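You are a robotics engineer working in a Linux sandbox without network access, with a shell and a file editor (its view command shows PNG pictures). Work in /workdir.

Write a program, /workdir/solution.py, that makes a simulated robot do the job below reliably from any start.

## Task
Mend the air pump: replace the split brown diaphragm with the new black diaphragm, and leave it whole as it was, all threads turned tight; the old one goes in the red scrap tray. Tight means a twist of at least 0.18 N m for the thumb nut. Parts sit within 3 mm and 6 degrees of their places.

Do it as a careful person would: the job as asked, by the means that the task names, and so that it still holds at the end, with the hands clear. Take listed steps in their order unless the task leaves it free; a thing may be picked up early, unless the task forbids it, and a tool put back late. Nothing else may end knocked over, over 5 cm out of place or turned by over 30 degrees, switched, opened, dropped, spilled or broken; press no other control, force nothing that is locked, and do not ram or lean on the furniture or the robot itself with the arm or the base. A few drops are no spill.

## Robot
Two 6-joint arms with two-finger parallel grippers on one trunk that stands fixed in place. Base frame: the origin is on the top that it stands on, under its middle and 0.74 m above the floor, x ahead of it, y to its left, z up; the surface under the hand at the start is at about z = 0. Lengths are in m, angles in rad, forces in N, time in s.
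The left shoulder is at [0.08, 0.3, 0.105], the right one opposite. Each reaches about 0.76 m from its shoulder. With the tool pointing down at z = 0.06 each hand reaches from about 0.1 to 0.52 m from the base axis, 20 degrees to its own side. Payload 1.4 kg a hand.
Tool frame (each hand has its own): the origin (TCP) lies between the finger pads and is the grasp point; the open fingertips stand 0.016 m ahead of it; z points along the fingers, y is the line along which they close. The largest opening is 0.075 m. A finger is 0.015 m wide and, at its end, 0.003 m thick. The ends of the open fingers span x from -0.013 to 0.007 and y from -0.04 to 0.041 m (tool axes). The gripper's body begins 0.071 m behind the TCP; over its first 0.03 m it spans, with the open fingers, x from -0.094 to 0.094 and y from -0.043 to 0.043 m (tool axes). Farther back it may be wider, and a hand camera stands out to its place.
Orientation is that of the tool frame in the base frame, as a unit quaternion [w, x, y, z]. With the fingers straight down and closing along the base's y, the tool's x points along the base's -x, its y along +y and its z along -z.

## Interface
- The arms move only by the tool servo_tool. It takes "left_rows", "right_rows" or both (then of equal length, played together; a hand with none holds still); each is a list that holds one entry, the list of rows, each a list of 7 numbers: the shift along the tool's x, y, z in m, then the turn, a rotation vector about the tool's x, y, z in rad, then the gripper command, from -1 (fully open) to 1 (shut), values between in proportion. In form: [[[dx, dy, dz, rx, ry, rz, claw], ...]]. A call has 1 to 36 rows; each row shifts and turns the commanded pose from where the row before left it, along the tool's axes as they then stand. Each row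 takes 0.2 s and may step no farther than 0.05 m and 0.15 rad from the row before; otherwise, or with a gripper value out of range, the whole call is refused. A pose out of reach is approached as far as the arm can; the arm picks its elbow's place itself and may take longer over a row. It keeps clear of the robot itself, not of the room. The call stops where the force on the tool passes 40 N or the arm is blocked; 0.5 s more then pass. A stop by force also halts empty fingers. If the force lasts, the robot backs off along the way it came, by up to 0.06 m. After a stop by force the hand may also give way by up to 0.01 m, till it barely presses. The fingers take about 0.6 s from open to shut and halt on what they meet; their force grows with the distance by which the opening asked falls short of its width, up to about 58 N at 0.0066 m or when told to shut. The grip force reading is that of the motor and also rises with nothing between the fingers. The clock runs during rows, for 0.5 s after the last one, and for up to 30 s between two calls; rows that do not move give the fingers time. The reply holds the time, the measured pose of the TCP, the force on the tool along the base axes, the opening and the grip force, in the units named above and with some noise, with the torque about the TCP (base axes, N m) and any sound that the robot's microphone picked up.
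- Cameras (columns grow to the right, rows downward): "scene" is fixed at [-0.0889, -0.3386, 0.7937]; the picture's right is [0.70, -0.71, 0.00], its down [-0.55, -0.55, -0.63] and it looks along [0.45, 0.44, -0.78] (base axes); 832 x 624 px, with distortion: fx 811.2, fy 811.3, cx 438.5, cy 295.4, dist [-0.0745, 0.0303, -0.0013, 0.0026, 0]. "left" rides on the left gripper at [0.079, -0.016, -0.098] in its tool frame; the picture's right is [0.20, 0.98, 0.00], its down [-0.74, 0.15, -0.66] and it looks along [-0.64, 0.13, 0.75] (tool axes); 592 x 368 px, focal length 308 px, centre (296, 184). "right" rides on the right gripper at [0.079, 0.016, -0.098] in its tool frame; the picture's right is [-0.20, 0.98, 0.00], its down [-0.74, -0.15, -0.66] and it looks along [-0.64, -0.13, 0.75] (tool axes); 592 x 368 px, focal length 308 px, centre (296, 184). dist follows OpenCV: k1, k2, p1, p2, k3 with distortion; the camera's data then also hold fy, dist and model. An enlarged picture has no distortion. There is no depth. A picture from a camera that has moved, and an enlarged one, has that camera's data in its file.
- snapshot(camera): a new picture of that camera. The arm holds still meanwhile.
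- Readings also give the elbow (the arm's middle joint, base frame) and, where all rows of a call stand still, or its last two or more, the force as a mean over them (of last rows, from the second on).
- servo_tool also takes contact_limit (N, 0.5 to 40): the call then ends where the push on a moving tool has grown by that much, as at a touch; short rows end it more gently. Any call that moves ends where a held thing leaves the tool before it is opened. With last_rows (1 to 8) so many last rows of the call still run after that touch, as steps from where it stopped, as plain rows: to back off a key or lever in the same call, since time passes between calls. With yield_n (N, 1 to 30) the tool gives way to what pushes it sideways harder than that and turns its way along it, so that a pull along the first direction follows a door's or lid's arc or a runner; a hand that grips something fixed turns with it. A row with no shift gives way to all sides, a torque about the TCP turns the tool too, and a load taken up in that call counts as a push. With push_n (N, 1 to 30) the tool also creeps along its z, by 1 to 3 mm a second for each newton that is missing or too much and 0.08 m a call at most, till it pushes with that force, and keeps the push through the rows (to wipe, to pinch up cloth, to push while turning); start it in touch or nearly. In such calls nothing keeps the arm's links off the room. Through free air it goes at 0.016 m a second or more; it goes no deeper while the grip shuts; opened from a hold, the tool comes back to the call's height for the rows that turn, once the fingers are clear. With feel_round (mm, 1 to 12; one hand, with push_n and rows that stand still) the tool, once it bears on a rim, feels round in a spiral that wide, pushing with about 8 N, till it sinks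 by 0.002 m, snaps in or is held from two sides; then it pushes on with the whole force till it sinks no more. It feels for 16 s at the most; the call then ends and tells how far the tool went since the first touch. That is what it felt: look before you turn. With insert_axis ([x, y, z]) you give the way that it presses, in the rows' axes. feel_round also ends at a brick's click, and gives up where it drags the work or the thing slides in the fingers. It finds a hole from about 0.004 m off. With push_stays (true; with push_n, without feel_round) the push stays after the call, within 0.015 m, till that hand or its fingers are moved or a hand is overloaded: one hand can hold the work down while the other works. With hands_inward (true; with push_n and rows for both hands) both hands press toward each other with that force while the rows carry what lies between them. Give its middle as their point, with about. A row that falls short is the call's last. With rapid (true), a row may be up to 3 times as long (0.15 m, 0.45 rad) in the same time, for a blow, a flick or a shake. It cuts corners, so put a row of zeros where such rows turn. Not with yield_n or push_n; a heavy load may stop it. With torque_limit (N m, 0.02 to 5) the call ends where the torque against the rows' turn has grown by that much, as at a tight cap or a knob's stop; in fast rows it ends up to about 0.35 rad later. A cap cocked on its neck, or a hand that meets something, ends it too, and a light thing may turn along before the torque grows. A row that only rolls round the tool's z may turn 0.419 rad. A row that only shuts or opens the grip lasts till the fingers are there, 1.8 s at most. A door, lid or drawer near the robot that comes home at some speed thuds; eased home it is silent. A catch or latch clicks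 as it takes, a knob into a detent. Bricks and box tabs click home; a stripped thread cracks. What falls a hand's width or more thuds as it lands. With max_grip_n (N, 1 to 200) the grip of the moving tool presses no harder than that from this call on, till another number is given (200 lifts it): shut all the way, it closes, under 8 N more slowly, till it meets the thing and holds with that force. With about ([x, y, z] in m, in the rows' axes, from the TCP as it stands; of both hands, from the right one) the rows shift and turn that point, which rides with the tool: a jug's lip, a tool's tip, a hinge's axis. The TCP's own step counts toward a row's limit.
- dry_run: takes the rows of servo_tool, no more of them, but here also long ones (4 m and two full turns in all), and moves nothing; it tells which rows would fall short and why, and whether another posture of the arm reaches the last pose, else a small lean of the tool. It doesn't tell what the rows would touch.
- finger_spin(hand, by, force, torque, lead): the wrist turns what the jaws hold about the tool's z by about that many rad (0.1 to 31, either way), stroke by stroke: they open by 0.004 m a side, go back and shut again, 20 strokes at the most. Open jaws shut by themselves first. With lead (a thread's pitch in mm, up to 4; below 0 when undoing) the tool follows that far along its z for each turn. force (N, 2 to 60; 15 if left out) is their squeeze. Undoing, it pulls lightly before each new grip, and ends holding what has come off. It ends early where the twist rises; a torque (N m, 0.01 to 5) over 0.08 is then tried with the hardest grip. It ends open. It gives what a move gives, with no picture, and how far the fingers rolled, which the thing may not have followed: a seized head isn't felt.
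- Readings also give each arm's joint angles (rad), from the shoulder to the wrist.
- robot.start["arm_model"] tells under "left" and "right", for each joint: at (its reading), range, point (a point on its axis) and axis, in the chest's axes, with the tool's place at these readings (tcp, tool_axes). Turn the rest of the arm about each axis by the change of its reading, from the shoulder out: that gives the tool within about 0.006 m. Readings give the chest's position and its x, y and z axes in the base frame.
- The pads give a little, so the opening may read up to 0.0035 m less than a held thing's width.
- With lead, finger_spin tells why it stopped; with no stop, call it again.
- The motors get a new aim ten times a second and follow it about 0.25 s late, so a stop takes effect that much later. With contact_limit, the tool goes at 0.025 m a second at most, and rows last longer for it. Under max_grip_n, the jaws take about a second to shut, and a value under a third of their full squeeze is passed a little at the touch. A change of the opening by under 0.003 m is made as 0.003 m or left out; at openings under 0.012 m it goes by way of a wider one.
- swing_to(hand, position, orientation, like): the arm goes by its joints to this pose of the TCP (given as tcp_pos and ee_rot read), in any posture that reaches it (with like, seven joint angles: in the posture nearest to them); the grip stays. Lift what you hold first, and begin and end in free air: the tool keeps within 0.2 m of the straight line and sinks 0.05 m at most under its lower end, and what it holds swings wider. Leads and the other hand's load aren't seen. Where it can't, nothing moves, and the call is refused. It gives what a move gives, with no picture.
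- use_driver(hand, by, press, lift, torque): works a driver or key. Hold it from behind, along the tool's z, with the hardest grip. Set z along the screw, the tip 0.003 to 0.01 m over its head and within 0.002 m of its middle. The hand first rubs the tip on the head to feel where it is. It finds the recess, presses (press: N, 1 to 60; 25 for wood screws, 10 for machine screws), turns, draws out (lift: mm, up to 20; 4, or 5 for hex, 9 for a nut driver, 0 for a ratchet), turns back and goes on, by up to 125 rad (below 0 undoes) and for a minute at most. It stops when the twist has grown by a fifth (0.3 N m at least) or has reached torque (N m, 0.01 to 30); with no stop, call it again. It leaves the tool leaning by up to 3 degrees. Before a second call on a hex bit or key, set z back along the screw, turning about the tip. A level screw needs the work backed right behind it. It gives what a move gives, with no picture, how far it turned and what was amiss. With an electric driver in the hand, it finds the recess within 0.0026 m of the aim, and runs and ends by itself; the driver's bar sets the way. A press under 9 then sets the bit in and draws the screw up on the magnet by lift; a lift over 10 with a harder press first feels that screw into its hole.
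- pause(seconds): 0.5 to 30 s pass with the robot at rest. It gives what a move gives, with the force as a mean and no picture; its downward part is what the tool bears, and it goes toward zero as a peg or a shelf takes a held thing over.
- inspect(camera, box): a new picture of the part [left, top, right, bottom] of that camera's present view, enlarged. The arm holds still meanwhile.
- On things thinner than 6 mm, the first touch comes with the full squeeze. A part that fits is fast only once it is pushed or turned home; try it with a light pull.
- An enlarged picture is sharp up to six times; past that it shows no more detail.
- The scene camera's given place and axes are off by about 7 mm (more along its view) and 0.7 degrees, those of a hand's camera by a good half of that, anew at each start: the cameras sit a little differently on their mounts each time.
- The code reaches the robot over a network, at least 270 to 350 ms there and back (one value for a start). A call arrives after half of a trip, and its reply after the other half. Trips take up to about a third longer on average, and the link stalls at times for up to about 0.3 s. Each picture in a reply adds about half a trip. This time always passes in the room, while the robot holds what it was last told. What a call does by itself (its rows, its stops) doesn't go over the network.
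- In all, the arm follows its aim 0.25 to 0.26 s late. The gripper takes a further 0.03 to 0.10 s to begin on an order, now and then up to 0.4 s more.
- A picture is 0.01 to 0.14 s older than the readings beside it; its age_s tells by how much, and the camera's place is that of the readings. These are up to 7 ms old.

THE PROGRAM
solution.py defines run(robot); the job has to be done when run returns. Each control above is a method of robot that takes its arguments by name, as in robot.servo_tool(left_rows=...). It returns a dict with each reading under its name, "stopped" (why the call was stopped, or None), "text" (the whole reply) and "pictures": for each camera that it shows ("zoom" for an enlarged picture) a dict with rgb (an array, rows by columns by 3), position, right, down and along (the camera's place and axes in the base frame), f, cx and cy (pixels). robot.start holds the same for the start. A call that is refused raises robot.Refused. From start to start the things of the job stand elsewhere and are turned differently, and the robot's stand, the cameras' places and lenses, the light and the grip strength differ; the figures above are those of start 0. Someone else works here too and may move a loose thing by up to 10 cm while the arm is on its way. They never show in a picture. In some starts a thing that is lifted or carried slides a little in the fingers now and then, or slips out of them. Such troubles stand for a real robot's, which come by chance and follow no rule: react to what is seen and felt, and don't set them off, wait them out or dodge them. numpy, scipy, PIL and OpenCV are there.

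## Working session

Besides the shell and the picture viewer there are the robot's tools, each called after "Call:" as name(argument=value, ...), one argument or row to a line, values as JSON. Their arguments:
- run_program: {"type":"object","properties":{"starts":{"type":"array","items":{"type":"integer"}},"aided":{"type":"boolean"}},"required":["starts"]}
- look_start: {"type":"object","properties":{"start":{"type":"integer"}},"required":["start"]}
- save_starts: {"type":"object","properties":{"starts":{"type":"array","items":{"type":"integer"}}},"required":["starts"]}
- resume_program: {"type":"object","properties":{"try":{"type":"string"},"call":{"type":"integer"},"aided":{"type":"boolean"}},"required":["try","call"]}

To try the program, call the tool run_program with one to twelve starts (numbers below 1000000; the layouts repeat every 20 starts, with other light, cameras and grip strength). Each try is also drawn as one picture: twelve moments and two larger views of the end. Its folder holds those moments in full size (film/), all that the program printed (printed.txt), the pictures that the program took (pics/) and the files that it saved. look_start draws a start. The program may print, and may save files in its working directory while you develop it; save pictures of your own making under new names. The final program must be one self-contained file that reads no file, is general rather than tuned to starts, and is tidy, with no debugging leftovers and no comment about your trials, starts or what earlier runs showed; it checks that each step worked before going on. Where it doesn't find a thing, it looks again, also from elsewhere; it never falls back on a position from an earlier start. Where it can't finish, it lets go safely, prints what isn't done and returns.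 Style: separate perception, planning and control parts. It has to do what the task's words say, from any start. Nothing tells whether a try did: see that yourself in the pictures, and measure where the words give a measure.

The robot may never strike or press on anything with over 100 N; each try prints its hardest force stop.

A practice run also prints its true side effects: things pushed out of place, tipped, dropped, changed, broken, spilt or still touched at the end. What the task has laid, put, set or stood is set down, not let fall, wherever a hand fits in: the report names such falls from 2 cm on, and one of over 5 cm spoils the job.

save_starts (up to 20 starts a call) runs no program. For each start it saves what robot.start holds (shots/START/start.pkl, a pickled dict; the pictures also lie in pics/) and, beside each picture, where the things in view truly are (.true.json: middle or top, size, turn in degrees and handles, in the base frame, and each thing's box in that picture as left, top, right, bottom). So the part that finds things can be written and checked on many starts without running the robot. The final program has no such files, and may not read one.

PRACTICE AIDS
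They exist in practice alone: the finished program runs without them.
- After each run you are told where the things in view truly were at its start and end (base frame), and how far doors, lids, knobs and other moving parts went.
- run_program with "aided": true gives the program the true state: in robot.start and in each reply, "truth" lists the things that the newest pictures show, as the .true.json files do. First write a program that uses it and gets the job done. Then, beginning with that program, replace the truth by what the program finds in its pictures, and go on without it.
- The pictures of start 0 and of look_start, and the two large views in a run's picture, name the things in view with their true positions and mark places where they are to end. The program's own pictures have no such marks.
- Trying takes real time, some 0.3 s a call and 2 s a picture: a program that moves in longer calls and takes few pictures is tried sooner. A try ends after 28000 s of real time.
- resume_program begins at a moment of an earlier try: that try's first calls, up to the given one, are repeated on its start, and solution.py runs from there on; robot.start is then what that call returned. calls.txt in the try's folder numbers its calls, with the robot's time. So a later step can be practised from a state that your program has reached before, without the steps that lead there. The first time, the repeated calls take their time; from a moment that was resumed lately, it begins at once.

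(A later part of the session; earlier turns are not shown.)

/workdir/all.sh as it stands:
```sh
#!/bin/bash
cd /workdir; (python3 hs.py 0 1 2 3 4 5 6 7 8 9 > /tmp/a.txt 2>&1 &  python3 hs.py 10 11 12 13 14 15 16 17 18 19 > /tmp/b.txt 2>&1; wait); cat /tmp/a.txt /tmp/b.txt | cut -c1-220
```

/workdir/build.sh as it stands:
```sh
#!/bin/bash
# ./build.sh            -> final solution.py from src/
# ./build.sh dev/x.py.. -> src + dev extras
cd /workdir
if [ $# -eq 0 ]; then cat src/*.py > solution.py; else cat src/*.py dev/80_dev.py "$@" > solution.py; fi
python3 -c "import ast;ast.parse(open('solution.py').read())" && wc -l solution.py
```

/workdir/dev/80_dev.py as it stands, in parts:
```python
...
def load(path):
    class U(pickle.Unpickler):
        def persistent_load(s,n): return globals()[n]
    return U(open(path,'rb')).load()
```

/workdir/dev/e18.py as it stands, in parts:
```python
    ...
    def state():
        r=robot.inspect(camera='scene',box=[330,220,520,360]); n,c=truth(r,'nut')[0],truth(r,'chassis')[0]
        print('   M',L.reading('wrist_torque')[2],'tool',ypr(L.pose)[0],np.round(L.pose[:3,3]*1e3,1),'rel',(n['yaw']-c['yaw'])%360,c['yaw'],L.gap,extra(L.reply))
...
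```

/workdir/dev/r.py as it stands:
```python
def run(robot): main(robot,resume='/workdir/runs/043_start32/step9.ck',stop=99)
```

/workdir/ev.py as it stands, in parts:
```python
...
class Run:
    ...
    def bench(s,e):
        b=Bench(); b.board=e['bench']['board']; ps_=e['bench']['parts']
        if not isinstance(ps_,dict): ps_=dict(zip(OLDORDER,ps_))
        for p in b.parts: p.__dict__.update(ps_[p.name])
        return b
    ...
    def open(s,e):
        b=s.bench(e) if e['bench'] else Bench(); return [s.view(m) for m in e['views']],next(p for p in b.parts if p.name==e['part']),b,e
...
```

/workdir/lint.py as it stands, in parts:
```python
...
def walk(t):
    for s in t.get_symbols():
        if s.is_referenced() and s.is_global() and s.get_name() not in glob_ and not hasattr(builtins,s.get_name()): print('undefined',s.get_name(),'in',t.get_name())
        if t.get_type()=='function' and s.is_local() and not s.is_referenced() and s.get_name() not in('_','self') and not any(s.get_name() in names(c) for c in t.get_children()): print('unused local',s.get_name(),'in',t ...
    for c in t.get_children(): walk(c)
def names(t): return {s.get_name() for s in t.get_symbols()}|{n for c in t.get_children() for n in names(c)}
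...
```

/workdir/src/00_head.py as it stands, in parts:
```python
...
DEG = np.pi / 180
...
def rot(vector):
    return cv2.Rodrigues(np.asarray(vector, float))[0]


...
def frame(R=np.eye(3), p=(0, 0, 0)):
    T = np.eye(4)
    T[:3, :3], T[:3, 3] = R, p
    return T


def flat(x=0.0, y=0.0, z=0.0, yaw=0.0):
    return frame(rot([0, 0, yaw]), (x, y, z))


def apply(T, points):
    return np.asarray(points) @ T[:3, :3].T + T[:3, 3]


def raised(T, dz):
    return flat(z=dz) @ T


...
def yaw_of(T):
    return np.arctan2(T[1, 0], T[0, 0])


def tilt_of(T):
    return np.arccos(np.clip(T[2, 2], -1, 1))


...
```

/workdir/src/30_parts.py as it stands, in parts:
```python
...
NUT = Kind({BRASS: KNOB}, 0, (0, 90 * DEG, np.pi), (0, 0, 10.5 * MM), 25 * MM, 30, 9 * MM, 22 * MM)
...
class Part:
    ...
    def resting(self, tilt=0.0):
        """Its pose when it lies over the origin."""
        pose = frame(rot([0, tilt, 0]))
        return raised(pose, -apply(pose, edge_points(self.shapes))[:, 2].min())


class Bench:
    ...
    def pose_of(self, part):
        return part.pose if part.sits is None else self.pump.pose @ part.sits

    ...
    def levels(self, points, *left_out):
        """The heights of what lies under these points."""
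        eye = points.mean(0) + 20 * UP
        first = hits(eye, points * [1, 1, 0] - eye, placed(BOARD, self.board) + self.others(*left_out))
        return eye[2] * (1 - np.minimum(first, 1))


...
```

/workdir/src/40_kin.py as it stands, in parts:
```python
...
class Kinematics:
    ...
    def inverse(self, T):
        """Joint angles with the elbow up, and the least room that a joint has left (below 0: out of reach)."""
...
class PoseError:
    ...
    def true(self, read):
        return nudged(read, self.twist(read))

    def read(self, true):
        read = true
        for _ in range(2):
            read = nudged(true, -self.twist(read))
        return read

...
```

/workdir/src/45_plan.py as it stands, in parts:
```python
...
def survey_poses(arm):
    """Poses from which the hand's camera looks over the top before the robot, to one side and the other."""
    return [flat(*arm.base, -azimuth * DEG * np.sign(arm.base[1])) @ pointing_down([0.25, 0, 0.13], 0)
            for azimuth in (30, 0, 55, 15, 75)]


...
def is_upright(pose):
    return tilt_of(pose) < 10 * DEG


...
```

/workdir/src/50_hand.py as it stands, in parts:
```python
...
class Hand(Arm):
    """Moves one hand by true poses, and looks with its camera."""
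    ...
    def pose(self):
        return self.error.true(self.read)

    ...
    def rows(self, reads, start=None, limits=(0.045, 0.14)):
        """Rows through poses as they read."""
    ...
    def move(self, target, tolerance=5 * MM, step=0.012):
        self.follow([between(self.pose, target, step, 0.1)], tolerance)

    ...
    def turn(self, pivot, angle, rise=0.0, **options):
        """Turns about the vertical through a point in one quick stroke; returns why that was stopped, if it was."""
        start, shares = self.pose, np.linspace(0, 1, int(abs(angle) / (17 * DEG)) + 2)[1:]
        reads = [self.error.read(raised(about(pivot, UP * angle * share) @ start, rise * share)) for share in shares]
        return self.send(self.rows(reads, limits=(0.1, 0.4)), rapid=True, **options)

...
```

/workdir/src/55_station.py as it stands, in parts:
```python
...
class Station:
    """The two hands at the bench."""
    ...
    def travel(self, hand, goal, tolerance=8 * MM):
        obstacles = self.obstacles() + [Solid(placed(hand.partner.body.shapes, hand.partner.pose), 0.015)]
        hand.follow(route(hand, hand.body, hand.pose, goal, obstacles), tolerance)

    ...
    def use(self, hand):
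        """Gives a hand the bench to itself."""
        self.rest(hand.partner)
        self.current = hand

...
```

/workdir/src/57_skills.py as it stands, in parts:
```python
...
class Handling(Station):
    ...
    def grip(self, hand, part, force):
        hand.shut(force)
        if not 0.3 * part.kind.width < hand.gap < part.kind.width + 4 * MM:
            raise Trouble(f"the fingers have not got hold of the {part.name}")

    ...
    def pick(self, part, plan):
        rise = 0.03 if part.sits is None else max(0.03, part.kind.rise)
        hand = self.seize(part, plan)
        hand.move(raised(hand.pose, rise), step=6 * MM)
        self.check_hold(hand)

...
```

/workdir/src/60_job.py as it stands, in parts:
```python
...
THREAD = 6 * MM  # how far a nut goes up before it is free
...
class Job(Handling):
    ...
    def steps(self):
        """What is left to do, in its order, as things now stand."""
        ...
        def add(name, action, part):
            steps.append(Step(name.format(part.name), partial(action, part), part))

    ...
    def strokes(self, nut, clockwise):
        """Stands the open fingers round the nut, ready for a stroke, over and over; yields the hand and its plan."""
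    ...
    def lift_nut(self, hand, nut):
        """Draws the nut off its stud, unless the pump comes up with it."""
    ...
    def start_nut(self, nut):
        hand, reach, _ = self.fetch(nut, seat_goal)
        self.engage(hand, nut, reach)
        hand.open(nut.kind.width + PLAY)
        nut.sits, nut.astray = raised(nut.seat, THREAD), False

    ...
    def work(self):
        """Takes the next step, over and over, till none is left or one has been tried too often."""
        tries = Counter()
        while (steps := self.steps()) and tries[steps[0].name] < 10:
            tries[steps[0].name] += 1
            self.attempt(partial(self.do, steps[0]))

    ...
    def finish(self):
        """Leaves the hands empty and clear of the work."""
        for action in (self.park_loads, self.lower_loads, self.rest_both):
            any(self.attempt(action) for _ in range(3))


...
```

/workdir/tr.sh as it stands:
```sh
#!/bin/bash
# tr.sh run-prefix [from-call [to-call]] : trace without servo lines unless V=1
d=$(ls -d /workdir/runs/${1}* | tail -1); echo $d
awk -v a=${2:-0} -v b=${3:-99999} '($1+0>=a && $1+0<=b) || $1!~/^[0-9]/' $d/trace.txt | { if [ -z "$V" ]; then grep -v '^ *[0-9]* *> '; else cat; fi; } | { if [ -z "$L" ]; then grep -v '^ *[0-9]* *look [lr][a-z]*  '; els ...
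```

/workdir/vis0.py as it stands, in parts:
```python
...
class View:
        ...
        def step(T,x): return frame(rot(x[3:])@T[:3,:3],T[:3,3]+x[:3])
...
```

```bash
cd /workdir && python3 - <<'EOF'
s=open('lint.py').read()
i=s.index("        if t.get_type()=='function'"); j=s.index("    for c in t.get_children(): walk")
open('lint.py','w').write(s[:i]+s[j:])
EOF
cat > hs.py <<'EOF'
# offline kinematic harness: python3 hs.py [-v] layouts...   (vision stubbed, belief == truth)
import os; os.environ['OMP_NUM_THREADS']='1'
import glob,pickle,json,sys,time,traceback,types
exec(''.join(open(f).read() for f in sorted(glob.glob('/workdir/src/*.py'))))
np.set_printoptions(precision=2,suppress=True,linewidth=200)
V='-v' in sys.argv
def things(s):
    d={}
    for k in (s%20+40,s%20+20,s):
      for c in('left','right','scene'):
        for t in json.load(open(f'/workdir/shots/{k}/pics/000_{c}.true.json'))['things']: d[t['name']]=t
    return d
def ypr(T): return np.round(Rotation.from_matrix(T[:3,:3]@np.diag([-1.,1,-1])).as_euler('ZYX',degrees=True)).astype(int)
def ps(T): return f"({T[0,3]*1e3:.0f},{T[1,3]*1e3:.0f},{T[2,3]*1e3:.0f})y{yaw_of(T)/DEG:.0f}t{tilt_of(T)/DEG:.0f}"
class Sim:
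    class Refused(Exception): pass
    def __init__(s,start):
        s.start=start; s.state={k:v for k,v in start.items() if k!='pictures'}; s.n=0; s.log=[]; s.job=None; s.near=9; s.pulling=False
    def note(s,*a):
        s.log.append(' '.join(map(str,a)))
        if V: _print(s.n,*a)
    def dry_run(s,**k): return dict(text='ok')
    def servo_tool(s,**k):
        s.n+=1; side='left' if 'left_rows' in k else 'right'; h=s.job.hands[side=='right']; rows=k[side+'_rows'][0]
        T=h.read if h.aim is None else None; text=''
        if 'rapid' not in k: assert all(norm(r[:3])<=.05 and norm(r[3:6])<=.15 for r in rows)
        if h.aim is None:
            for r in rows:
                T=T@frame(rot(r[3:6]),r[:3]); room=h.kinematics.inverse(T)[1]
                if room<-.09: s.note('!short',side,ps(T),round(room,2)); break
            x,y,z,w=Rotation.from_matrix(T[:3,:3]).as_quat(); s.state[side+'_ee_rot']=[w,x,y,z]; s.state[side+'_tcp_pos']=list(T[:3,3])
        else: text='heard: pop snap'
        g=rows[-1][6]; gap=.0375*(1-g)
        if g==1:
            b=s.job.bench
            for p in b.parts[2:]:
                if p is h.load or not p.lost and norm(apply(inv(h.pose)@b.pose_of(p),p.kind.pinch)[1:]-[0,.009])<.016 and abs(apply(inv(h.pose)@b.pose_of(p),p.kind.pinch)[0])<(.07 if p.period else .015) and not(p.sits is not None and b.pump.closed and p in(b.lever,b.old,b.new)): gap=p.kind.width
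        s.state[side+'_finger_gap']=gap; s.state[side+'_wrist_torque']=[0,0,.5 if h.aim is not None else 0]
        return dict(s.state,stopped=None,text=text)
def fakeview(h):
    v=types.SimpleNamespace(tool=h.pose,pose=h.pose@h.mount); v.eye=v.pose[:3,3]
    if h.load: h.load.pose=h.pose@h.grasp
    h.robot.n+=1; return v
Hand.look=lambda h,b:fakeview(h); Hand.close_up=lambda h,v,p:v; Hand.picture=fakeview
def _cal(s,h):
    s.use(h); s.travel(h,survey_poses(h)[0],.02); h.calibrated=True
Station.calibrate=_cal
class Sighting:
    def __init__(s,judge,guess,*a): s.pose=guess; s.good=True; s.score=1; s.found=50
def search(views,part,bench): return Sighting(None,part.pose)
sight_again=search
def leads(view,part,bench): return [(1,apply(part.pose,part.kind.pinch))]
def sight_seated(views,part,bench): return Sighting(None,bench.pump.pose@part.sits)
def sight_held(views,part,tool,*a): return Sighting(None,tool)
def sight_stud(views,nut,bench): return nut.seat
def pump_stays_down(*a): return True
def intruder(*a): return None
class Likeness:
    def __init__(s,views,*a): s.views=views
    def __call__(s,pose): return 1,np.ones(1)
def _unscrew(s,nut):
    nut.sits=raised(nut.seat,THREAD)
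    for hand,plan in islice(s.strokes(nut,False),1):
        s.robot.note('strokes',hand.side,round((plan.high-plan.low)/DEG),'lean',round(np.arccos(-plan.grasp[2,2])/DEG))
        s.grip(hand,nut,30); hand.turn(s.bench.pose_of(nut)[:3,3],plan.high-plan.low); s.lift_nut(hand,nut)
Job.unscrew=_unscrew
def _fit(s,nut):
    if nut.sits is None: s.start_nut(nut)
    for hand,plan in islice(s.strokes(nut,True),1):
        s.grip(hand,nut,30); hand.turn(s.bench.pose_of(nut)[:3,3],plan.low-plan.high); hand.open(.041); hand.move(raised(hand.pose,.025)); nut.sits=nut.seat; s.tight.add(nut)
Job.fit_nut=_fit
def wrapm(cls,name,before=None,after=None):
    f=getattr(cls,name)
    def g(s,*a,**k):
        if before: before(s,*a)
        r=f(s,*a,**k)
        if after: after(s,*a)
        return r
    setattr(cls,name,g)
wrapm(Handling,'pick',lambda s,p,plan:s.robot.note('pick',p.name,plan.arm.side[0],ps(plan.pick.pose),ypr(plan.pick.tool)))
def settle(s,p):
    if not p.period and p.pose is not None and not is_upright(p.pose):
        t=tilt_of(p.pose); yaw=np.arctan2(p.pose[1,2],p.pose[0,2]); lv=s.bench.levels(p.pose[None,:3,3],p)[0]
        p.pose=flat(*p.pose[:2,3],lv,yaw)@p.resting(0 if t<(55 if p.kind is not NUT else 35)*DEG else 131*DEG if t>105*DEG else np.pi/2)
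wrapm(Handling,'set_down',lambda s,h,r,rise:s.robot.note('down',h.load.name,ps(r.pose),ypr(r.tool)))
wrapm(Station,'forget',settle)
wrapm(Handling,'engage',lambda s,h,p,r:s.robot.note('engage',p.name,h.side[0],ypr(r.tool)))
wrapm(Job,'hold_down',lambda s,h:s.robot.note('hold',h.arm.side[0],h.spot*1e3,ypr(h.tool)))
wrapm(Job,'do',lambda s,step:V and _print('==',step.name))
_print=print
def print(*a,**k):
    SIM.note('!',*a); V and traceback.print_exc(limit=-3)
def world(s):
    global SIM
    d=things(s); SIM=sim=Sim(pickle.load(open(f'/workdir/shots/{s}/start.pkl','rb'))); job=sim.job=Job(sim)
    b=d['grey project board']; bench=job.bench; bench.board=flat(*b['centre'][:2],0,b['yaw']*DEG); c=d['air pump chassis']; bench.pump.pose=flat(*c['centre'][:2],.009,c['yaw']*DEG)
    t=d.get('red scrap tray'); bench.tray.pose=flat(*t['centre'][:2],.009,t['yaw']*DEG) if t else bench.board@flat(.215,-.06,.009)
    n=d.get('new black diaphragm')
    if n:
        tl=n['tilt']*DEG; bench.new.pose=flat(*n['centre'][:2],.009 if tl==0 else 0,{5:np.pi,6:np.pi}.get(s%20,n['yaw']*DEG))@bench.new.resting(tl)
    else: bench.new.pose=bench.board@flat(-.2,-.08,.009)
    for p in bench.parts: p.lost=False
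    return sim,job
def play(s,prepare=None):
    sim,job=world(s); t=time.time()
    if prepare: prepare(job)
    job.work(); undone=job.steps(); job.finish(); bad=[l for l in sim.log if l[0]=='!']
    _print(s,'FAIL '+undone[0].name if undone else 'ok',f'{time.time()-t:.0f}s picks',sum(l.startswith('pick') for l in sim.log),f'{len(bad)} {bad[:2]}' if bad else '',flush=True)
    return sim,job
if sys.argv[0].endswith('hs.py'):
    for s in [int(a) for a in sys.argv[1:] if a!='-v']: play(s)
EOF
time python3 hs.py -v 4 2>&1 | tail -60
```

```text
== find the board with the left hand
== find the board with the right hand
== take off the thumb nut 1
17 strokes left 200 lean 0
22 down thumb nut 1 (288,206,9)y-63t0 [-63   0   0]
== take off the thumb nut 2
39 strokes left 200 lean 4
44 down thumb nut 2 (346,263,9)y-63t0 [-63  -4   0]
== take off the cover
51 pick cover l (281,32,31)y-105t0 [-105    0    0]
62 down cover (395,141,9)y87t0 [87  0  0]
== take off the lever
73 pick lever l (282,35,47)y-105t0 [-105    0    0]
84 down lever (267,328,9)y27t0 [27  0  0]
== put the old diaphragm in the scrap tray
94 hold r [ 12. -13.  22.] [161   7 -29]
122 down old diaphragm (238,-127,16)y177t0 [177  20   0]
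== fit the new diaphragm
130 pick new diaphragm l (191,235,9)y-74t0 [-74   0   0]
140 engage new diaphragm l [-105    0    0]
== fit the lever
154 pick lever l (267,328,9)y27t0 [27  0  0]
165 engage lever l [-105    0    0]
== fit the cover
177 pick cover l (395,141,9)y87t0 [87  0  0]
188 engage cover l [-105    0    0]
== screw on and tighten the thumb nut 1
203 pick thumb nut 1 l (288,206,9)y-63t0 [-63   0   0]
214 engage thumb nut 1 l [-105    0    0]
== screw on and tighten the thumb nut 2
233 pick thumb nut 2 l (346,263,9)y-63t0 [-63   0   0]
243 engage thumb nut 2 l [45  0  0]
== check the work
4 ok 32s picks 7 
real	0m32.798s
user	0m31.089s
sys	0m0.152s
```

```bash
cd /workdir && ./all.sh
```

```text
0 ok 36s picks 7 
1 ok 34s picks 7 
2 ok 35s picks 7 
3 ok 38s picks 7 
4 ok 34s picks 7 
5 ok 33s picks 8 
6 ok 34s picks 8 
7 ok 31s picks 7 
8 ok 30s picks 7 
9 ok 36s picks 8 
10 ok 34s picks 7 
11 ok 48s picks 8 
12 ok 29s picks 7 
13 ok 52s picks 9 
14 ok 31s picks 7 
15 ok 32s picks 7 
16 ok 32s picks 7 
17 ok 30s picks 7 
18 ok 30s picks 7 
19 ok 27s picks 7 
```

```bash
cd /workdir && echo "def run(robot): main(robot,stop=5)" > dev/r.py && ./build.sh dev/r.py
```

```text
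2570 solution.py
```

Call:
run_program(
  starts=[20,21,25,31,33,38],
  aided=true,
)

```text
start 20: the program ran to its end; ended at 112 s after 42 calls; force stops 0; side effects: none; picture: runs/045_start20/film.png
truly, at the start (base frame, m): air pump chassis middle [0.308, 0.07, 0.043], turned -110.0 degrees; air pump cover middle [0.308, 0.07, 0.049], turned -110.0 degrees; new black diaphragm middle [0.266, 0.217, 0.022], turned -105.0 degrees; thumb nut middle [0.33, 0.132, 0.075], turned -110.0 degrees; thumb nut middle [0.285, 0.008, 0.075], turned -110.0 degrees; red scrap tray middle [0.29, -0.181, 0.02], turned -92.0 degrees; orange towel middle [0.439, 0.519, 0.022], its own corners [[0.529, 0.53, 0.003], [0.446, 0.619, 0.003], [0.355, 0.63, 0.022], [0.358, 0.391, 0.005]], 30% lying open; grey project board middle [0.358, 0.032, 0.005], turned -92.0 degrees; air pump leaflet middle [0.638, 0.029, 0.133], turned -93.0 degrees; cream laundry basket middle [0.59, -0.685, 0.045], turned 90.0 degrees
truly, at the end (base frame, m): air pump chassis middle [0.308, 0.07, 0.043], turned -110.0 degrees; air pump cover middle [0.308, 0.07, 0.049], turned -110.0 degrees; new black diaphragm middle [0.266, 0.217, 0.022], turned -105.0 degrees; thumb nut middle [0.33, 0.132, 0.075], turned -110.0 degrees; thumb nut middle [0.285, 0.008, 0.075], turned -110.0 degrees; scrap top [0.29, -0.181, 0.013], turned -92.0 degrees; orange towel middle [0.439, 0.519, 0.022], its own corners [[0.529, 0.53, 0.003], [0.446, 0.619, 0.003], [0.355, 0.63, 0.022], [0.358, 0.391, 0.005]], 30% lying open; folded teal t-shirt middle [0.179, -0.719, 0.029], turned -89.0 degrees; folded teal t-shirt middle [0.196, -0.714, 0.009], turned -91.0 degrees; red scrap tray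 middle [0.29, -0.181, 0.02], turned -92.0 degrees
                                                                                                                                                                                                                                                                                                                                                                                                                                                                                                                                                                                                                                                                                                                                                                                                                                                                                                                                                                                                                                                                                                                                                                                                                                                                                                                                                                                                                                                                                                                                                                                                                                                                                                                                                                                                                                                                                                                                                                                                                                                                                                                                                                                                                                                                                                                                                                                                                                             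                                                                                                                                                     .

start 21: the program ran to its end; ended at 120 s after 48 calls; force stops 0; side effects: none; picture: runs/045_start21/film.png
truly, at the start (base frame, m): air pump chassis middle [0.298, 0.072, 0.043], turned -58.0 degrees; air pump cover middle [0.298, 0.072, 0.049], turned -58.0 degrees; new black diaphragm middle [0.214, 0.23, 0.022], turned -55.0 degrees; thumb nut middle [0.263, 0.128, 0.075], turned -58.0 degrees; thumb nut middle [0.333, 0.016, 0.075], turned -58.0 degrees; scrap top [0.248, -0.079, 0.013], turned 4.0 degrees; grey project board middle [0.32, 0.081, 0.005], turned -89.0 degrees; red scrap tray middle [0.248, -0.079, 0.02], turned 4.0 degrees; orange towel middle [0.389, 0.569, 0.022], its own corners [[0.479, 0.58, 0.003], [0.396, 0.669, 0.003], [0.305, 0.68, 0.022], [0.308, 0.441, 0.005]], 30% lying open; air pump leaflet middle [0.593, 0.025, 0.133], turned -91.0 degrees; cream laundry basket middle [0.54, -0.635, 0.045], turned 90.0 degrees; teal t-shirt middle [0.544, -0.658, 0.046], its own corners (two of the hem, then the upper outer ends) [[0.662, -0.655, 0.007], [0.533, -0.676, 0.005], [0.63, -0.528, 0.006], [0.622, -0.722, 0.005]], the middle of its top edge [0.428, -0.627, 0.007], 13% lying open
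truly, at the end (base frame, m): air pump chassis middle [0.298, 0.072, 0.043], turned -58.0 degrees; air pump cover middle [0.298, 0.072, 0.049], turned -58.0 degrees; new black diaphragm middle [0.214, 0.23, 0.022], turned -55.0 degrees; thumb nut middle [0.263, 0.128, 0.075], turned -58.0 degrees; orange towel middle [0.389, 0.569, 0.022], its own corners [[0.479, 0.58, 0.003], [0.396, 0.669, 0.003], [0.305, 0.68, 0.022], [0.308, 0.441, 0.005]], 30% lying open; folded teal t-shirt middle [0.129, -0.669, 0.029], turned -89.0 degrees; folded teal t-shirt middle [0.146, -0.664, 0.009], turned -91.0 degrees; red scrap tray middle [0.248, -0.079, 0.02], turned 4.0 degrees; cream laundry basket middle [0.54, -0.635, 0.045], turned 90.0 degrees; teal t-shirt middle [0.544, -0.658, 0.046], its own corners (two of the hem, then the upper outer ends) [[0.662, -0.655, 0.007], [0.533, -0.676, 0.005], [0.63, -0.528, 0.006], [0.622, -0.722, 0.005]], the middle of its top edge [0.428, -0.627, 0.007], 13% lying open; grey project board middle [0.32, 0.081, 0.005], turned -89.0 degrees
                                                                                                                                                                                                                                                                                                                                                                                                                                                                                                                                                                                                                                                                                                                                                                                                                                                                                                                                                                                                                                                                                                                                                                                                                                                                                                                                                             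                                                                                                                                                                                                                                                                                                                                                                                                                                                                                                                                                                                                                                                                                                                                                                                                                                                                                                                                                                                                                                                                                                                                                                                                                                     .

start 25: the program ran to its end; ended at 199 s after 76 calls; force stops 0; side effects: none; picture: runs/045_start25/film.png
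truly, at the start (base frame, m): air pump chassis middle [0.351, 0.107, 0.043], turned -33.0 degrees; air pump cover middle [0.351, 0.107, 0.049], turned -33.0 degrees; new black diaphragm middle [0.163, 0.25, 0.018], turned 80.0 degrees; thumb nut middle [0.295, 0.143, 0.075], turned -33.0 degrees; thumb nut middle [0.406, 0.071, 0.075], turned -33.0 degrees; scrap top [0.26, -0.115, 0.013], turned -90.0 degrees; grey project board middle [0.32, 0.1, 0.005], turned -90.0 degrees; red scrap tray middle [0.26, -0.115, 0.02], turned -90.0 degrees; air pump leaflet middle [0.584, 0.097, 0.133], turned -89.0 degrees; orange towel middle [0.389, 0.569, 0.022], its own corners [[0.479, 0.58, 0.003], [0.396, 0.669, 0.003], [0.305, 0.68, 0.022], [0.308, 0.441, 0.005]], 30% lying open; cream laundry basket middle [0.54, -0.635, 0.045], turned 90.0 degrees; teal t-shirt middle [0.544, -0.658, 0.046], its own corners (two of the hem, then the upper outer ends) [[0.662, -0.655, 0.007], [0.533, -0.676, 0.005], [0.63, -0.528, 0.006], [0.622, -0.722, 0.005]], the middle of its top edge [0.428, -0.627, 0.007], 13% lying open
truly, at the end (base frame, m): air pump chassis middle [0.351, 0.107, 0.043], turned -33.0 degrees; air pump cover middle [0.351, 0.107, 0.049], turned -33.0 degrees; new black diaphragm middle [0.163, 0.25, 0.018], turned 80.0 degrees; thumb nut middle [0.295, 0.143, 0.075], turned -33.0 degrees; thumb nut middle [0.406, 0.071, 0.075], turned -33.0 degrees; scrap top [0.26, -0.115, 0.013], turned -90.0 degrees; orange towel middle [0.389, 0.569, 0.022], its own corners [[0.479, 0.58, 0.003], [0.396, 0.669, 0.003], [0.305, 0.68, 0.022], [0.308, 0.441, 0.005]], 30% lying open; folded teal t-shirt middle [0.129, -0.669, 0.029], turned -89.0 degrees; folded teal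 t-shirt middle [0.146, -0.664, 0.009], turned -91.0 degrees; red scrap tray middle [0.26, -0.115, 0.02], turned -90.0 degrees; cream laundry basket middle [0.54, -0.635, 0.045], turned 90.0 degrees; teal t-shirt middle [0.544, -0.658, 0.046], its own corners (two of the hem, then the upper outer ends) [[0.662, -0.655, 0.007], [0.533, -0.676, 0.005], [0.63, -0.528, 0.006], [0.622, -0.722, 0.005]], the middle of its top edge [0.428, -0.627, 0.007], 13% lying open; grey project board middle [0.32, 0.1, 0.005], turned -90.0 degrees
                                                                                                                                                                                                                                                                                                                                                                                                                                                                                                                                                                                                                                                                                                                                                                                                                                                                                                                                                                                                                                                                                                                                                                                                                                                                                                                                                                                                                                                                                                                                                                                                                                                                                                                                                                                                                                                                                                                                         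                                                                                                                                                                                                                                                                                                                                                                                                                                                                                                                                                                                                                                                         .

start 31: the program ran to its end; ended at 121 s after 52 calls; force stops 0; side effects: none; picture: runs/045_start31/film.png
truly, at the start (base frame, m): air pump chassis middle [0.327, -0.166, 0.043], turned -62.0 degrees; air pump cover middle [0.327, -0.166, 0.049], turned -62.0 degrees; thumb nut middle [0.296, -0.108, 0.075], turned -62.0 degrees; thumb nut middle [0.358, -0.224, 0.075], turned -62.0 degrees; orange towel middle [0.439, 0.369, 0.022], its own corners [[0.529, 0.38, 0.003], [0.446, 0.469, 0.003], [0.355, 0.48, 0.022], [0.358, 0.241, 0.005]], 30% lying open; red scrap tray middle [0.315, -0.331, 0.02], turned -89.0 degrees; grey project board middle [0.37, -0.115, 0.005], turned -89.0 degrees; air pump leaflet middle [0.642, -0.058, 0.133], turned -91.0 degrees
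truly, at the end (base frame, m): air pump chassis middle [0.327, -0.166, 0.043], turned -62.0 degrees; air pump cover middle [0.327, -0.166, 0.049], turned -62.0 degrees; new black diaphragm middle [0.19, 0.05, 0.01], turned 97.0 degrees; thumb nut middle [0.296, -0.108, 0.075], turned -62.0 degrees; thumb nut middle [0.358, -0.224, 0.075], turned -62.0 degrees; red scrap tray middle [0.315, -0.331, 0.02], turned -89.0 degrees; orange towel middle [0.439, 0.369, 0.022], its own corners [[0.529, 0.38, 0.003], [0.446, 0.469, 0.003], [0.355, 0.48, 0.022], [0.358, 0.241, 0.005]], 30% lying open; grey project board middle [0.37, -0.115, 0.005], turned -89.0 degrees; folded teal t-shirt middle [0.179, -0.869, 0.029], turned -89.0 degrees; folded teal t-shirt middle [0.196, -0.864, 0.009], turned -91.0 degrees
                                                                                                                                                                                                                                                                                                                                                                                                                                                                                                                                                                                                                                                                                                                                                                                                                                                                                                                                                                                                                                                                                                                                                                                                                                                                                                                                                                                                                                                                                                                                                                                                                                               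                                                                                                                                                                                                                                                                                                                                                                                                                                                                                                                                                                                                                                                                                                                                                                                                                                                                                                                                                   .

start 33: the program ran to its end; ended at 99 s after 42 calls; force stops 0; side effects: none; picture: runs/045_start33/film.png
truly, at the start (base frame, m): air pump chassis middle [0.232, 0.058, 0.043], turned -112.0 degrees; air pump cover middle [0.232, 0.058, 0.049], turned -112.0 degrees; new black diaphragm middle [0.144, 0.306, 0.01], turned -122.0 degrees; thumb nut middle [0.256, 0.119, 0.075], turned -112.0 degrees; thumb nut middle [0.207, -0.003, 0.075], turned -112.0 degrees; scrap top [0.239, -0.111, 0.013], turned -93.0 degrees; grey project board middle [0.31, 0.101, 0.005], turned -93.0 degrees; air pump leaflet middle [0.585, 0.1, 0.133], turned -90.0 degrees; red scrap tray middle [0.239, -0.111, 0.02], turned -93.0 degrees; orange towel middle [0.389, 0.569, 0.022], its own corners [[0.479, 0.58, 0.003], [0.396, 0.669, 0.003], [0.305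, 0.68, 0.022], [0.308, 0.441, 0.005]], 30% lying open; cream laundry basket middle [0.54, -0.635, 0.045], turned 90.0 degrees; teal t-shirt middle [0.544, -0.658, 0.046], its own corners (two of the hem, then the upper outer ends) [[0.662, -0.655, 0.007], [0.533, -0.676, 0.005], [0.63, -0.528, 0.006], [0.622, -0.722, 0.005]], the middle of its top edge [0.428, -0.627, 0.007], 13% lying open
truly, at the end (base frame, m): air pump chassis middle [0.232, 0.058, 0.043], turned -112.0 degrees; air pump cover middle [0.232, 0.058, 0.049], turned -112.0 degrees; new black diaphragm middle [0.144, 0.306, 0.01], turned -122.0 degrees; thumb nut middle [0.256, 0.119, 0.075], turned -112.0 degrees; thumb nut middle [0.207, -0.003, 0.075], turned -112.0 degrees; orange towel middle [0.389, 0.569, 0.022], its own corners [[0.479, 0.58, 0.003], [0.396, 0.669, 0.003], [0.305, 0.68, 0.022], [0.308, 0.441, 0.005]], 30% lying open; folded teal t-shirt middle [0.129, -0.669, 0.029], turned -89.0 degrees; folded teal t-shirt middle [0.146, -0.664, 0.009], turned -91.0 degrees; red scrap tray middle [0.239, -0.111, 0.02], turned -93.0 degrees; cream laundry basket middle [0.54, -0.635, 0.045], turned 90.0 degrees; teal t-shirt middle [0.544, -0.658, 0.046], its own corners (two of the hem, then the upper outer ends) [[0.662, -0.655, 0.007], [0.533, -0.676, 0.005], [0.63, -0.528, 0.006], [0.622, -0.722, 0.005]], the middle of its top edge [0.428, -0.627, 0.007], 13% lying open; grey project board middle [0.31, 0.101, 0.005], turned -93.0 degrees
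                                                                                                                                                                                                                                                                                                                                                                                                                                                                                                                                                                                                                                                                                                                                                                                                                                                                                                                                                                                                                                                                                                                                                                                                                                                                                                                                                                                                                                                                                                                                                                                                                                                                                                                                                                                                                                                                                                                                                                                                                                                                                                                                                                                                                                                                                                                                                                                                                                                                                                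                                                                                                  .

start 38: the program ran to its end; ended at 101 s after 42 calls; force stops 0; side effects: none; picture: runs/045_start38/film.png
truly, at the start (base frame, m): air pump chassis middle [0.367, 0.12, 0.043], turned -91.0 degrees; air pump cover middle [0.367, 0.12, 0.049], turned -91.0 degrees; new black diaphragm middle [0.292, 0.271, 0.022], turned -94.0 degrees; thumb nut middle [0.369, 0.186, 0.075], turned -91.0 degrees; thumb nut middle [0.365, 0.054, 0.075], turned -91.0 degrees; scrap top [0.257, -0.089, 0.013], turned 66.0 degrees; orange towel middle [0.439, 0.519, 0.022], its own corners [[0.529, 0.53, 0.003], [0.446, 0.619, 0.003], [0.355, 0.63, 0.022], [0.358, 0.391, 0.005]], 30% lying open; grey project board middle [0.37, 0.051, 0.005], turned -90.0 degrees; red scrap tray middle [0.257, -0.089, 0.02], turned 66.0 degrees; air pump leaflet middle [0.639, -0.001, 0.133], turned -89.0 degrees; cream laundry basket middle [0.59, -0.685, 0.045], turned 90.0 degrees
truly, at the end (base frame, m): air pump chassis middle [0.367, 0.12, 0.043], turned -91.0 degrees; air pump cover middle [0.367, 0.12, 0.049], turned -91.0 degrees; new black diaphragm middle [0.292, 0.271, 0.022], turned -94.0 degrees; thumb nut middle [0.369, 0.186, 0.075], turned -91.0 degrees; thumb nut middle [0.365, 0.054, 0.075], turned -91.0 degrees; scrap top [0.257, -0.089, 0.013], turned 66.0 degrees; orange towel middle [0.439, 0.519, 0.022], its own corners [[0.529, 0.53, 0.003], [0.446, 0.619, 0.003], [0.355, 0.63, 0.022], [0.358, 0.391, 0.005]], 30% lying open; folded teal t-shirt middle [0.179, -0.719, 0.029], turned -89.0 degrees; folded teal t-shirt middle [0.196,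 -0.714, 0.009], turned -91.0 degrees; red scrap tray middle [0.257, -0.089, 0.02], turned 66.0 degrees
                                                                                                                                                                                                                                                                                                                                                                                                                                                                                                                                                                                                                                                                                                                                                                                                                                                                                                                                                                                                                                                                                                                                                                                                                                                                                                                                                                                                                                                                                                                                                                                                                                                                                                                                                                                                                                                                                                                                                                                                                                                                                                                                                                                                                                                                                                                                                                                        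                                                                                                                                                                                                          .
```

```bash
cd /workdir && sed -i "s/^    pad()$//" dev/80_dev.py && for s in 20 25 31 33; do ./tr.sh 045_start$s; done 2>&1 | cut -c1-150
```

```text
/workdir/runs/045_start20
   0 === STEP 0 find the board with the left hand | real 0s cpu 0s sim 0s
   8 mount [78.34 -12.28 -98.38] [78.32 -16.52 -96.95] 0.86
   9 find_board True (343.4,24.7,0.0) y-90.0 t0.0
   9 === STEP 1 find the board with the right hand | real 12s cpu 1s sim 11s
  17 mount [76.28 13.76 -92.4] [79.32 16.98 -98.72] 0.89
  18 find_board True (339.2,16.2,0.0) y-90.0 t0.0
  18 === STEP 2 find the pump | real 25s cpu 2s sim 25s
  18 leads pump @ 9 [(0.62, 292, 68, 9)] [0.1s]
  18 leads pump @ 18 [(0.54, 297, 50, 9)] [0.0s]
  18 examine pump [292. 68. 9.]
  25 search pump -> L0.86 S0.90 n493 v0.93 (304.6,73.8,9.0) y72.8 t0.0 [1.3s]
  25 === STEP 3 find the scrap tray | real 48s cpu 7s sim 47s
  25 leads scrap tray @ 9 [(0.33, 305, -14, 9)] [0.1s]
  25 leads scrap tray @ 18 [(0.89, 298, -176, 9)] [0.0s]
  25 leads scrap tray @ 21 [] [0.0s]
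  25 leads scrap tray @ 24 [(0.59, 320, -179, 9)] [0.0s]
  25 examine scrap tray [298. -176. 9.]
  33 search scrap tray -> L0.90 S0.83 n240 v1.00 (299.9,-176.8,9.0) y0.7 t0.0 
  33 === STEP 4 find the new diaphragm | real 72s cpu 10s sim 73s
  33 leads new diaphragm @ 9 [(0.76, 260, 222, 23), (0.44, 329, 157, 15), (0.55, 277, 150, 23), (0.43, 323, 153, 15), (0.64, 260, 226, 23)] [0.2s]
  33 leads new diaphragm @ 18 [(0.54, 327, -126, 23), (0.4, 276, -127, 23), (0.72, 279, -5, 23)] [0.2s]
  33 leads new diaphragm @ 21 [(0.53, 281, 124, 23), (0.92, 256, 218, 15), (0.52, 282, 116, 21), (0.43, 279, 143, 21), (0.46, 254, 201, 21), (0.38, 27
  33 leads new diaphragm @ 24 [(0.74, 256, 213, 23), (0.44, 341, 78, 23), (0.41, 52, 8, 12), (0.58, 77, 201, 14), (0.45, 303, 142, 80), (0.44, 266, 20
  33 leads new diaphragm @ 29 [(0.44, 327, -127, 23), (0.7, 279, -4, 23)] [0.1s]
  33 leads new diaphragm @ 32 [(0.48, 350, -176, 23), (0.75, 282, -4, 21), (0.66, 312, -4, 23)] [0.2s]
  33 examine new diaphragm [256. 218. 15.]
  41 search new diaphragm -> L0.92 S0.62 n298 v1.00 (256.9,218.7,9.0) y-7.6 t0.0 [2.2s]
  42 === END UNDONE take off the thumb nut 1 real 106s cpu 16s sim 112s
/workdir/runs/045_start25
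   0 === STEP 0 find the board with the left hand | real 0s cpu 0s sim 0s
   8 mount [84.01 -18.99 -104.12] [78.71 -16.74 -96.89] 0.75
   9 find_board True None
  11 find_board True None
  13 find_board True (324.4,139.3,0.0) y-90.0 t0.0
  13 === STEP 1 find the board with the right hand | real 18s cpu 2s sim 20s
  21 mount [75.55 18.42 -96.51] [78.66 17.14 -98.6] 0.83
  22 find_board True None
  24 find_board True (302.0,81.2,0.0) y-90.0 t0.0
  24 === STEP 2 find the pump | real 35s cpu 3s sim 39s
  24 leads pump @ 13 [(0.37, 335, 146, 9)] [0.0s]
  24 leads pump @ 24 [] [0.0s]
  26 leads pump @ 26 [] [0.1s]
  28 leads pump @ 28 [(0.34, 377, -207, 0)] [0.1s]
  30 leads pump @ 30 [(0.72, 368, 112, 9)] [0.0s]
  30 examine pump [368. 112. 9.]
  37 search pump -> L0.91 S0.86 n516 v0.91 (355.2,128.1,9.0) y148.4 t0.0 
  37 === STEP 3 find the scrap tray | real 77s cpu 12s sim 82s
  37 leads scrap tray @ 13 [(0.68, 285, -87, 9)] [0.0s]
  37 leads scrap tray @ 24 [] [0.0s]
  37 leads scrap tray @ 26 [(0.79, 267, -102, 9)] [0.0s]
  37 leads scrap tray @ 28 [(0.73, 281, -91, 9)] [0.0s]
  37 leads scrap tray @ 30 [(0.69, 274, -105, 9)] [0.0s]
  37 leads scrap tray @ 33 [] [0.0s]
  37 leads scrap tray @ 36 [(0.63, 254, -78, 9)] [0.0s]
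  37 examine scrap tray [267. -102. 9.]
  45 search scrap tray -> L0.85 S0.86 n232 v0.99 (269.8,-94.1,9.0) y91.0 t0.0 
  45 === STEP 4 find the new diaphragm | real 100s cpu 15s sim 108s
  45 leads new diaphragm @ 13 [(0.33, 274, 123, 23), (0.71, 93, -255, 14), (0.44, 86, -239, 14)] [0.1s]
  45 leads new diaphragm @ 24 [] [0.0s]
  45 leads new diaphragm @ 26 [] [0.0s]
  45 leads new diaphragm @ 28 [(0.7, 469, 527, 12)] [0.1s]
  45 leads new diaphragm @ 30 [(0.47, 216, -119, 23), (0.47, 220, -120, 23), (0.36, 69, -254, 14)] [0.2s]
  45 leads new diaphragm @ 33 [(0.56, 378, 75, 23)] [0.1s]
  45 leads new diaphragm @ 36 [(0.36, 372, 157, 21), (0.54, 92, 231, 14), (0.34, 175, 257, 14), (0.36, 347, 172, 23)] [0.2s]
  45 leads new diaphragm @ 41 [] [0.0s]
  45 leads new diaphragm @ 44 [(0.49, 319, -94, 23), (0.52, 317, -102, 23), (0.4, 216, -98, 23), (0.57, 417, 73, 23)] [0.2s]
  45 examine new diaphragm [93. -255. 14.]
  50 look right UNREG [102.3 -458.7 122.] [45.3 0. 0.2] innov [-0.2 0.5 -0.1 0. 0. 0.]
  51 search new diaphragm -> None [2.2s]
  51 search new diaphragm -> None [2.3s]
  51 leads new diaphragm @ 47 [] [0.1s]
  51 leads new diaphragm @ 50 [(0.42, 82, -251, 14), (0.66, 127, -5, 12), (0.52, 67, -169, 14), (0.31, 50, -257, 12), (0.44, 70, -180, 14), (0.58, 128
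  51 examine new diaphragm [469. 527. 12.]
  58 search new diaphragm -> None 
  58 search new diaphragm -> None 
  58 leads new diaphragm @ 54 [] [0.0s]
  58 leads new diaphragm @ 57 [] [0.0s]
  58 examine new diaphragm [127. -5. 12.]
  64 search new diaphragm -> None 
  64 search new diaphragm -> None 
  64 leads new diaphragm @ 60 [(0.35, 31, 42, 14)] [0.1s]
  64 leads new diaphragm @ 63 [(0.65, 91, 222, 12), (0.39, 41, 43, 14), (0.42, 54, -276, 14), (0.6, 71, 224, 12), (0.33, 77, -245, 14)] [0.3s]
  64 examine new diaphragm [91. 222. 12.]
  70 search new diaphragm -> None 
  70 search new diaphragm -> None [1.8s]
  70 leads new diaphragm @ 66 [(0.89, 169, 268, 12), (0.63, 25, 301, 14), (0.41, 91, 299, 14), (0.43, 14, 268, 12), (0.36, 40, 312, 12), (0.57, 348, 1
  70 leads new diaphragm @ 69 [(0.44, 92, 296, 12), (0.36, 24, 48, 12), (0.88, 169, 268, 12), (0.4, 98, 328, 14), (0.37, 35, 320, 14), (0.59, 180, 262
  70 examine new diaphragm [169. 268. 12.]
  75 !!! Trouble: the left hand was held up (it fell short).
  75 make_safe 
  76 === END UNDONE find the new diaphragm real 189s cpu 38s sim 199s
/workdir/runs/045_start31
   0 === STEP 0 find the board with the left hand | real 0s cpu 0s sim 0s
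   8 mount [79.22 -16.98 -101.91] [78.48 -15.76 -96.74] 0.82
   9 find_board True (348.2,-100.3,0.0) y-90.0 t0.0
   9 === STEP 1 find the board with the right hand | real 11s cpu 1s sim 11s
  17 mount [72.45 13.13 -89.62] [78.59 15.47 -98.82] 0.88
  18 find_board True None
  20 find_board True (382.1,-122.9,0.0) y-90.0 t0.0
  20 === STEP 2 find the pump | real 28s cpu 2s sim 29s
  20 leads pump @ 9 [] [0.1s]
  20 leads pump @ 20 [(0.79, 319, -185, 9)] [0.0s]
  20 examine pump [319. -185. 9.]
  26 search pump -> L0.87 S0.89 n412 v0.97 (311.7,-166.6,9.0) y116.7 t0.0 
  26 === STEP 3 find the scrap tray | real 44s cpu 6s sim 42s
  26 leads scrap tray @ 9 [] [0.0s]
  26 leads scrap tray @ 20 [(0.9, 291, -333, 9), (0.36, 347, -132, 9)] [0.0s]
  26 leads scrap tray @ 22 [(0.84, 289, -333, 9)] [0.0s]
  26 leads scrap tray @ 25 [] [0.0s]
  26 examine scrap tray [291. -333. 9.]
  32 search scrap tray -> L0.92 S0.83 n228 v1.00 (295.2,-330.4,9.0) y89.5 t0.0 
  32 === STEP 4 find the new diaphragm | real 60s cpu 9s sim 58s
  32 leads new diaphragm @ 9 [(0.41, 322, -114, 23)] [0.1s]
  32 leads new diaphragm @ 20 [(0.62, 330, -283, 23)] [0.1s]
  32 leads new diaphragm @ 22 [(0.75, 393, -223, 23)] [0.1s]
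  32 leads new diaphragm @ 25 [(0.36, 351, -167, 23), (0.61, 82, -256, 12), (0.3, 42, 4, 12), (0.66, 185, 54, 14), (0.53, 187, 60, 14), (0.3, 347, -23
  32 leads new diaphragm @ 28 [] [0.0s]
  32 leads new diaphragm @ 31 [(0.44, 75, -275, 14), (0.49, 73, -308, 12), (0.4, 345, -335, 23), (0.31, 41, -268, 12), (0.51, 78, -316, 12), (0.68, 34
  32 examine new diaphragm [393. -223. 23.]
  38 search new diaphragm -> None 
  38 search new diaphragm -> None [2.2s]
  38 leads new diaphragm @ 34 [(0.55, 326, -279, 23)] [0.1s]
  38 leads new diaphragm @ 37 [(0.31, 316, -285, 23), (0.51, 346, -240, 23)] [0.1s]
  38 examine new diaphragm [347. -240. 21.]
  44 search new diaphragm -> None [1.1s]
  44 search new diaphragm -> None [1.1s]
  44 leads new diaphragm @ 40 [(0.46, 293, -278, 23)] [0.1s]
  44 leads new diaphragm @ 43 [(0.38, 345, -318, 23), (0.6, 347, -240, 23)] [0.1s]
  44 examine new diaphragm [185. 54. 14.]
  50 search new diaphragm -> L0.81 S0.68 n284 v1.00 (190.0,55.5,18.1) y-52.0 t133.4 [1.1s]
  52 === END UNDONE take off the thumb nut 1 real 125s cpu 25s sim 120s
/workdir/runs/045_start33
   0 === STEP 0 find the board with the left hand | real 0s cpu 0s sim 0s
   8 mount [80.16 -14.19 -95.46] [78.22 -16.81 -96.7] 0.89
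   9 find_board True None
  11 find_board True (293.7,122.5,0.0) y-90.0 t0.0
  11 === STEP 1 find the board with the right hand | real 16s cpu 2s sim 16s
  19 mount [76.06 14.19 -91.4] [79.6 17.35 -99.23] 0.91
  20 find_board True (299.6,97.6,0.0) y-90.0 t0.0
  20 === STEP 2 find the pump | real 28s cpu 2s sim 28s
  20 leads pump @ 11 [(0.34, 265, 436, 0)] [0.0s]
  20 leads pump @ 20 [] [0.0s]
  22 leads pump @ 22 [(0.52, 236, 17, 9)] [0.0s]
  22 examine pump [236. 17. 9.]
  28 search pump -> L0.81 S0.87 n534 v0.90 (231.9,56.6,9.0) y69.8 t0.0 
  28 === STEP 3 find the scrap tray | real 53s cpu 8s sim 49s
  28 leads scrap tray @ 11 [] [0.0s]
  28 leads scrap tray @ 20 [(0.76, 254, -107, 9)] [0.0s]
  28 leads scrap tray @ 22 [(0.82, 243, -114, 9)] [0.0s]
  28 leads scrap tray @ 24 [(0.69, 232, -111, 9)] [0.0s]
  28 leads scrap tray @ 27 [] [0.0s]
  28 examine scrap tray [243. -114. 9.]
  34 search scrap tray -> L0.80 S0.80 n226 v1.00 (243.2,-109.8,9.0) y-1.1 t0.0 
  34 === STEP 4 find the new diaphragm | real 69s cpu 12s sim 66s
  34 leads new diaphragm @ 11 [] [0.0s]
  34 leads new diaphragm @ 20 [] [0.1s]
  34 leads new diaphragm @ 22 [(0.64, 206, -18, 21)] [0.1s]
  34 leads new diaphragm @ 24 [(0.41, 193, -107, 23), (0.45, 205, 70, 23)] [0.2s]
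  34 leads new diaphragm @ 27 [(0.67, 139, 303, 14), (0.3, 59, 253, 12), (0.52, 143, 309, 14), (0.31, 86, 284, 12)] [0.2s]
  34 leads new diaphragm @ 30 [(0.53, 204, -19, 23)] [0.1s]
  34 leads new diaphragm @ 33 [(0.61, 79, 257, 12), (0.43, 80, 235, 12), (0.48, 66, 248, 12), (0.62, 209, -21, 23)] [0.2s]
  34 examine new diaphragm [139. 303. 14.]
  41 search new diaphragm -> L0.79 S0.67 n233 v1.00 (145.6,302.6,18.2) y0.0 t132.1 [2.4s]
  42 === END UNDONE take off the thumb nut 1 real 101s cpu 18s sim 99s
```

```bash
cd /workdir && V=1 L=1 W=330 ./tr.sh 045_start25 70 76 | grep -v leads; V=1 L=1 W=200 ./tr.sh 045_start25 0 25 | grep -v leads | cut -c1-140
```

```text
/workdir/runs/045_start25
  70 search new diaphragm -> None 
  70 search new diaphragm -> None [1.8s]
  70 examine new diaphragm [169. 268. 12.]
  71 > l 13r [212.8 320.4 123.9] F [0.5 -0.8 0.3] Mz -0.01 gap 75.0 
  72 look left [212.2 332.2 128.2] [-119.8 5.4 7.9] innov [0.6 -1. -0.1 -0. -0.1 -0.]
  74 > l 36r [168.4 304.2 116.6] F [-0.1 0. -0.4] Mz 0.0 gap 75.0 ["left hand out of reach, approached as far as the arm can: row 13 (row 13: the arm would meet the robot's body; short by 0.003 m and 0.052 rad)"]
  75 > l 4r [168.4 304.2 116.6] F [0. 0.5 0.9] Mz 0.01 gap 75.0 ["left hand out of reach, approached as far as the arm can: row 1 (row 1: the arm would meet the robot's body; short by 0.005 m and 0.087 rad)"]
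  75 !!! Trouble: the left hand was held up (it fell short).
  75 make_safe 
  76 > l 27r [205. 443.4 168.4] F [0.2 -1.2 -0.5] Mz 0.01 gap 75.0 
  76 === END UNDONE find the new diaphragm real 189s cpu 38s sim 199s
/workdir/runs/045_start25
   0 === STEP 0 find the board with the left hand | real 0s cpu 0s sim 0s
   1 > r 12r [289.5 -299.7 182.3] F [0.9 1. 1.] Mz -0.03 gap 75.0 
   2 > l 10r [284.9 169.8 133.6] F [1.4 -0.5 1.2] Mz -0.04 gap 75.0 
   3 > l 1r [285. 170.7 133.6] F [-0.1 -0.7 1.1] Mz -0.02 gap 20.1 
   5 > l 1r [284.7 171. 133.7] F [0.4 -0.8 0.3] Mz 0.01 gap 45.1 
   7 > l 1r [284.5 171.1 133.8] F [0.4 -0.9 -0.9] Mz -0.01 gap 75.0 
   8 mount [84.01 -18.99 -104.12] [78.71 -16.74 -96.89] 0.75
   9 find_board True None
  10 > l 10r [316. 299. 131.9] F [-0.4 -0.4 -0.9] Mz 0.01 gap 75.0 
  11 find_board True None
  12 > l 14r [209.2 92.6 133.8] F [-0.5 1.6 -1.2] Mz 0.0 gap 75.0 
  13 find_board True (324.4,139.3,0.0) y-90.0 t0.0
  13 === STEP 1 find the board with the right hand | real 18s cpu 2s sim 20s
  14 > l 22r [206.4 450.5 175.9] F [1.3 -0.5 0.3] Mz 0.02 gap 75.0 
  15 > r 10r [282.1 -171.6 131.5] F [-0.4 -0.3 -0.1] Mz 0.0 gap 75.0 
  16 > r 1r [282.1 -171.5 131.4] F [-1.4 -0.6 -1.2] Mz 0.0 gap 19.6 
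  18 > r 1r [282.2 -171.6 131.4] F [-0.9 -1.1 0.] Mz 0.02 gap 44.5 
  20 > r 1r [282.2 -171.6 131.4] F [-0.8 -0.3 -0.7] Mz 0.02 gap 74.5 
  21 mount [75.55 18.42 -96.51] [78.66 17.14 -98.6] 0.83
  22 find_board True None
  23 > r 10r [318.4 -298.2 135.1] F [0.4 0.6 1.] Mz -0.03 gap 74.5 
  24 find_board True (302.0,81.2,0.0) y-90.0 t0.0
  24 === STEP 2 find the pump | real 35s cpu 3s sim 39s
  25 > r 18r [345.3 -202.2 119.6] F [-1.3 -0.8 -0.2] Mz -0.03 gap 74.5 
```

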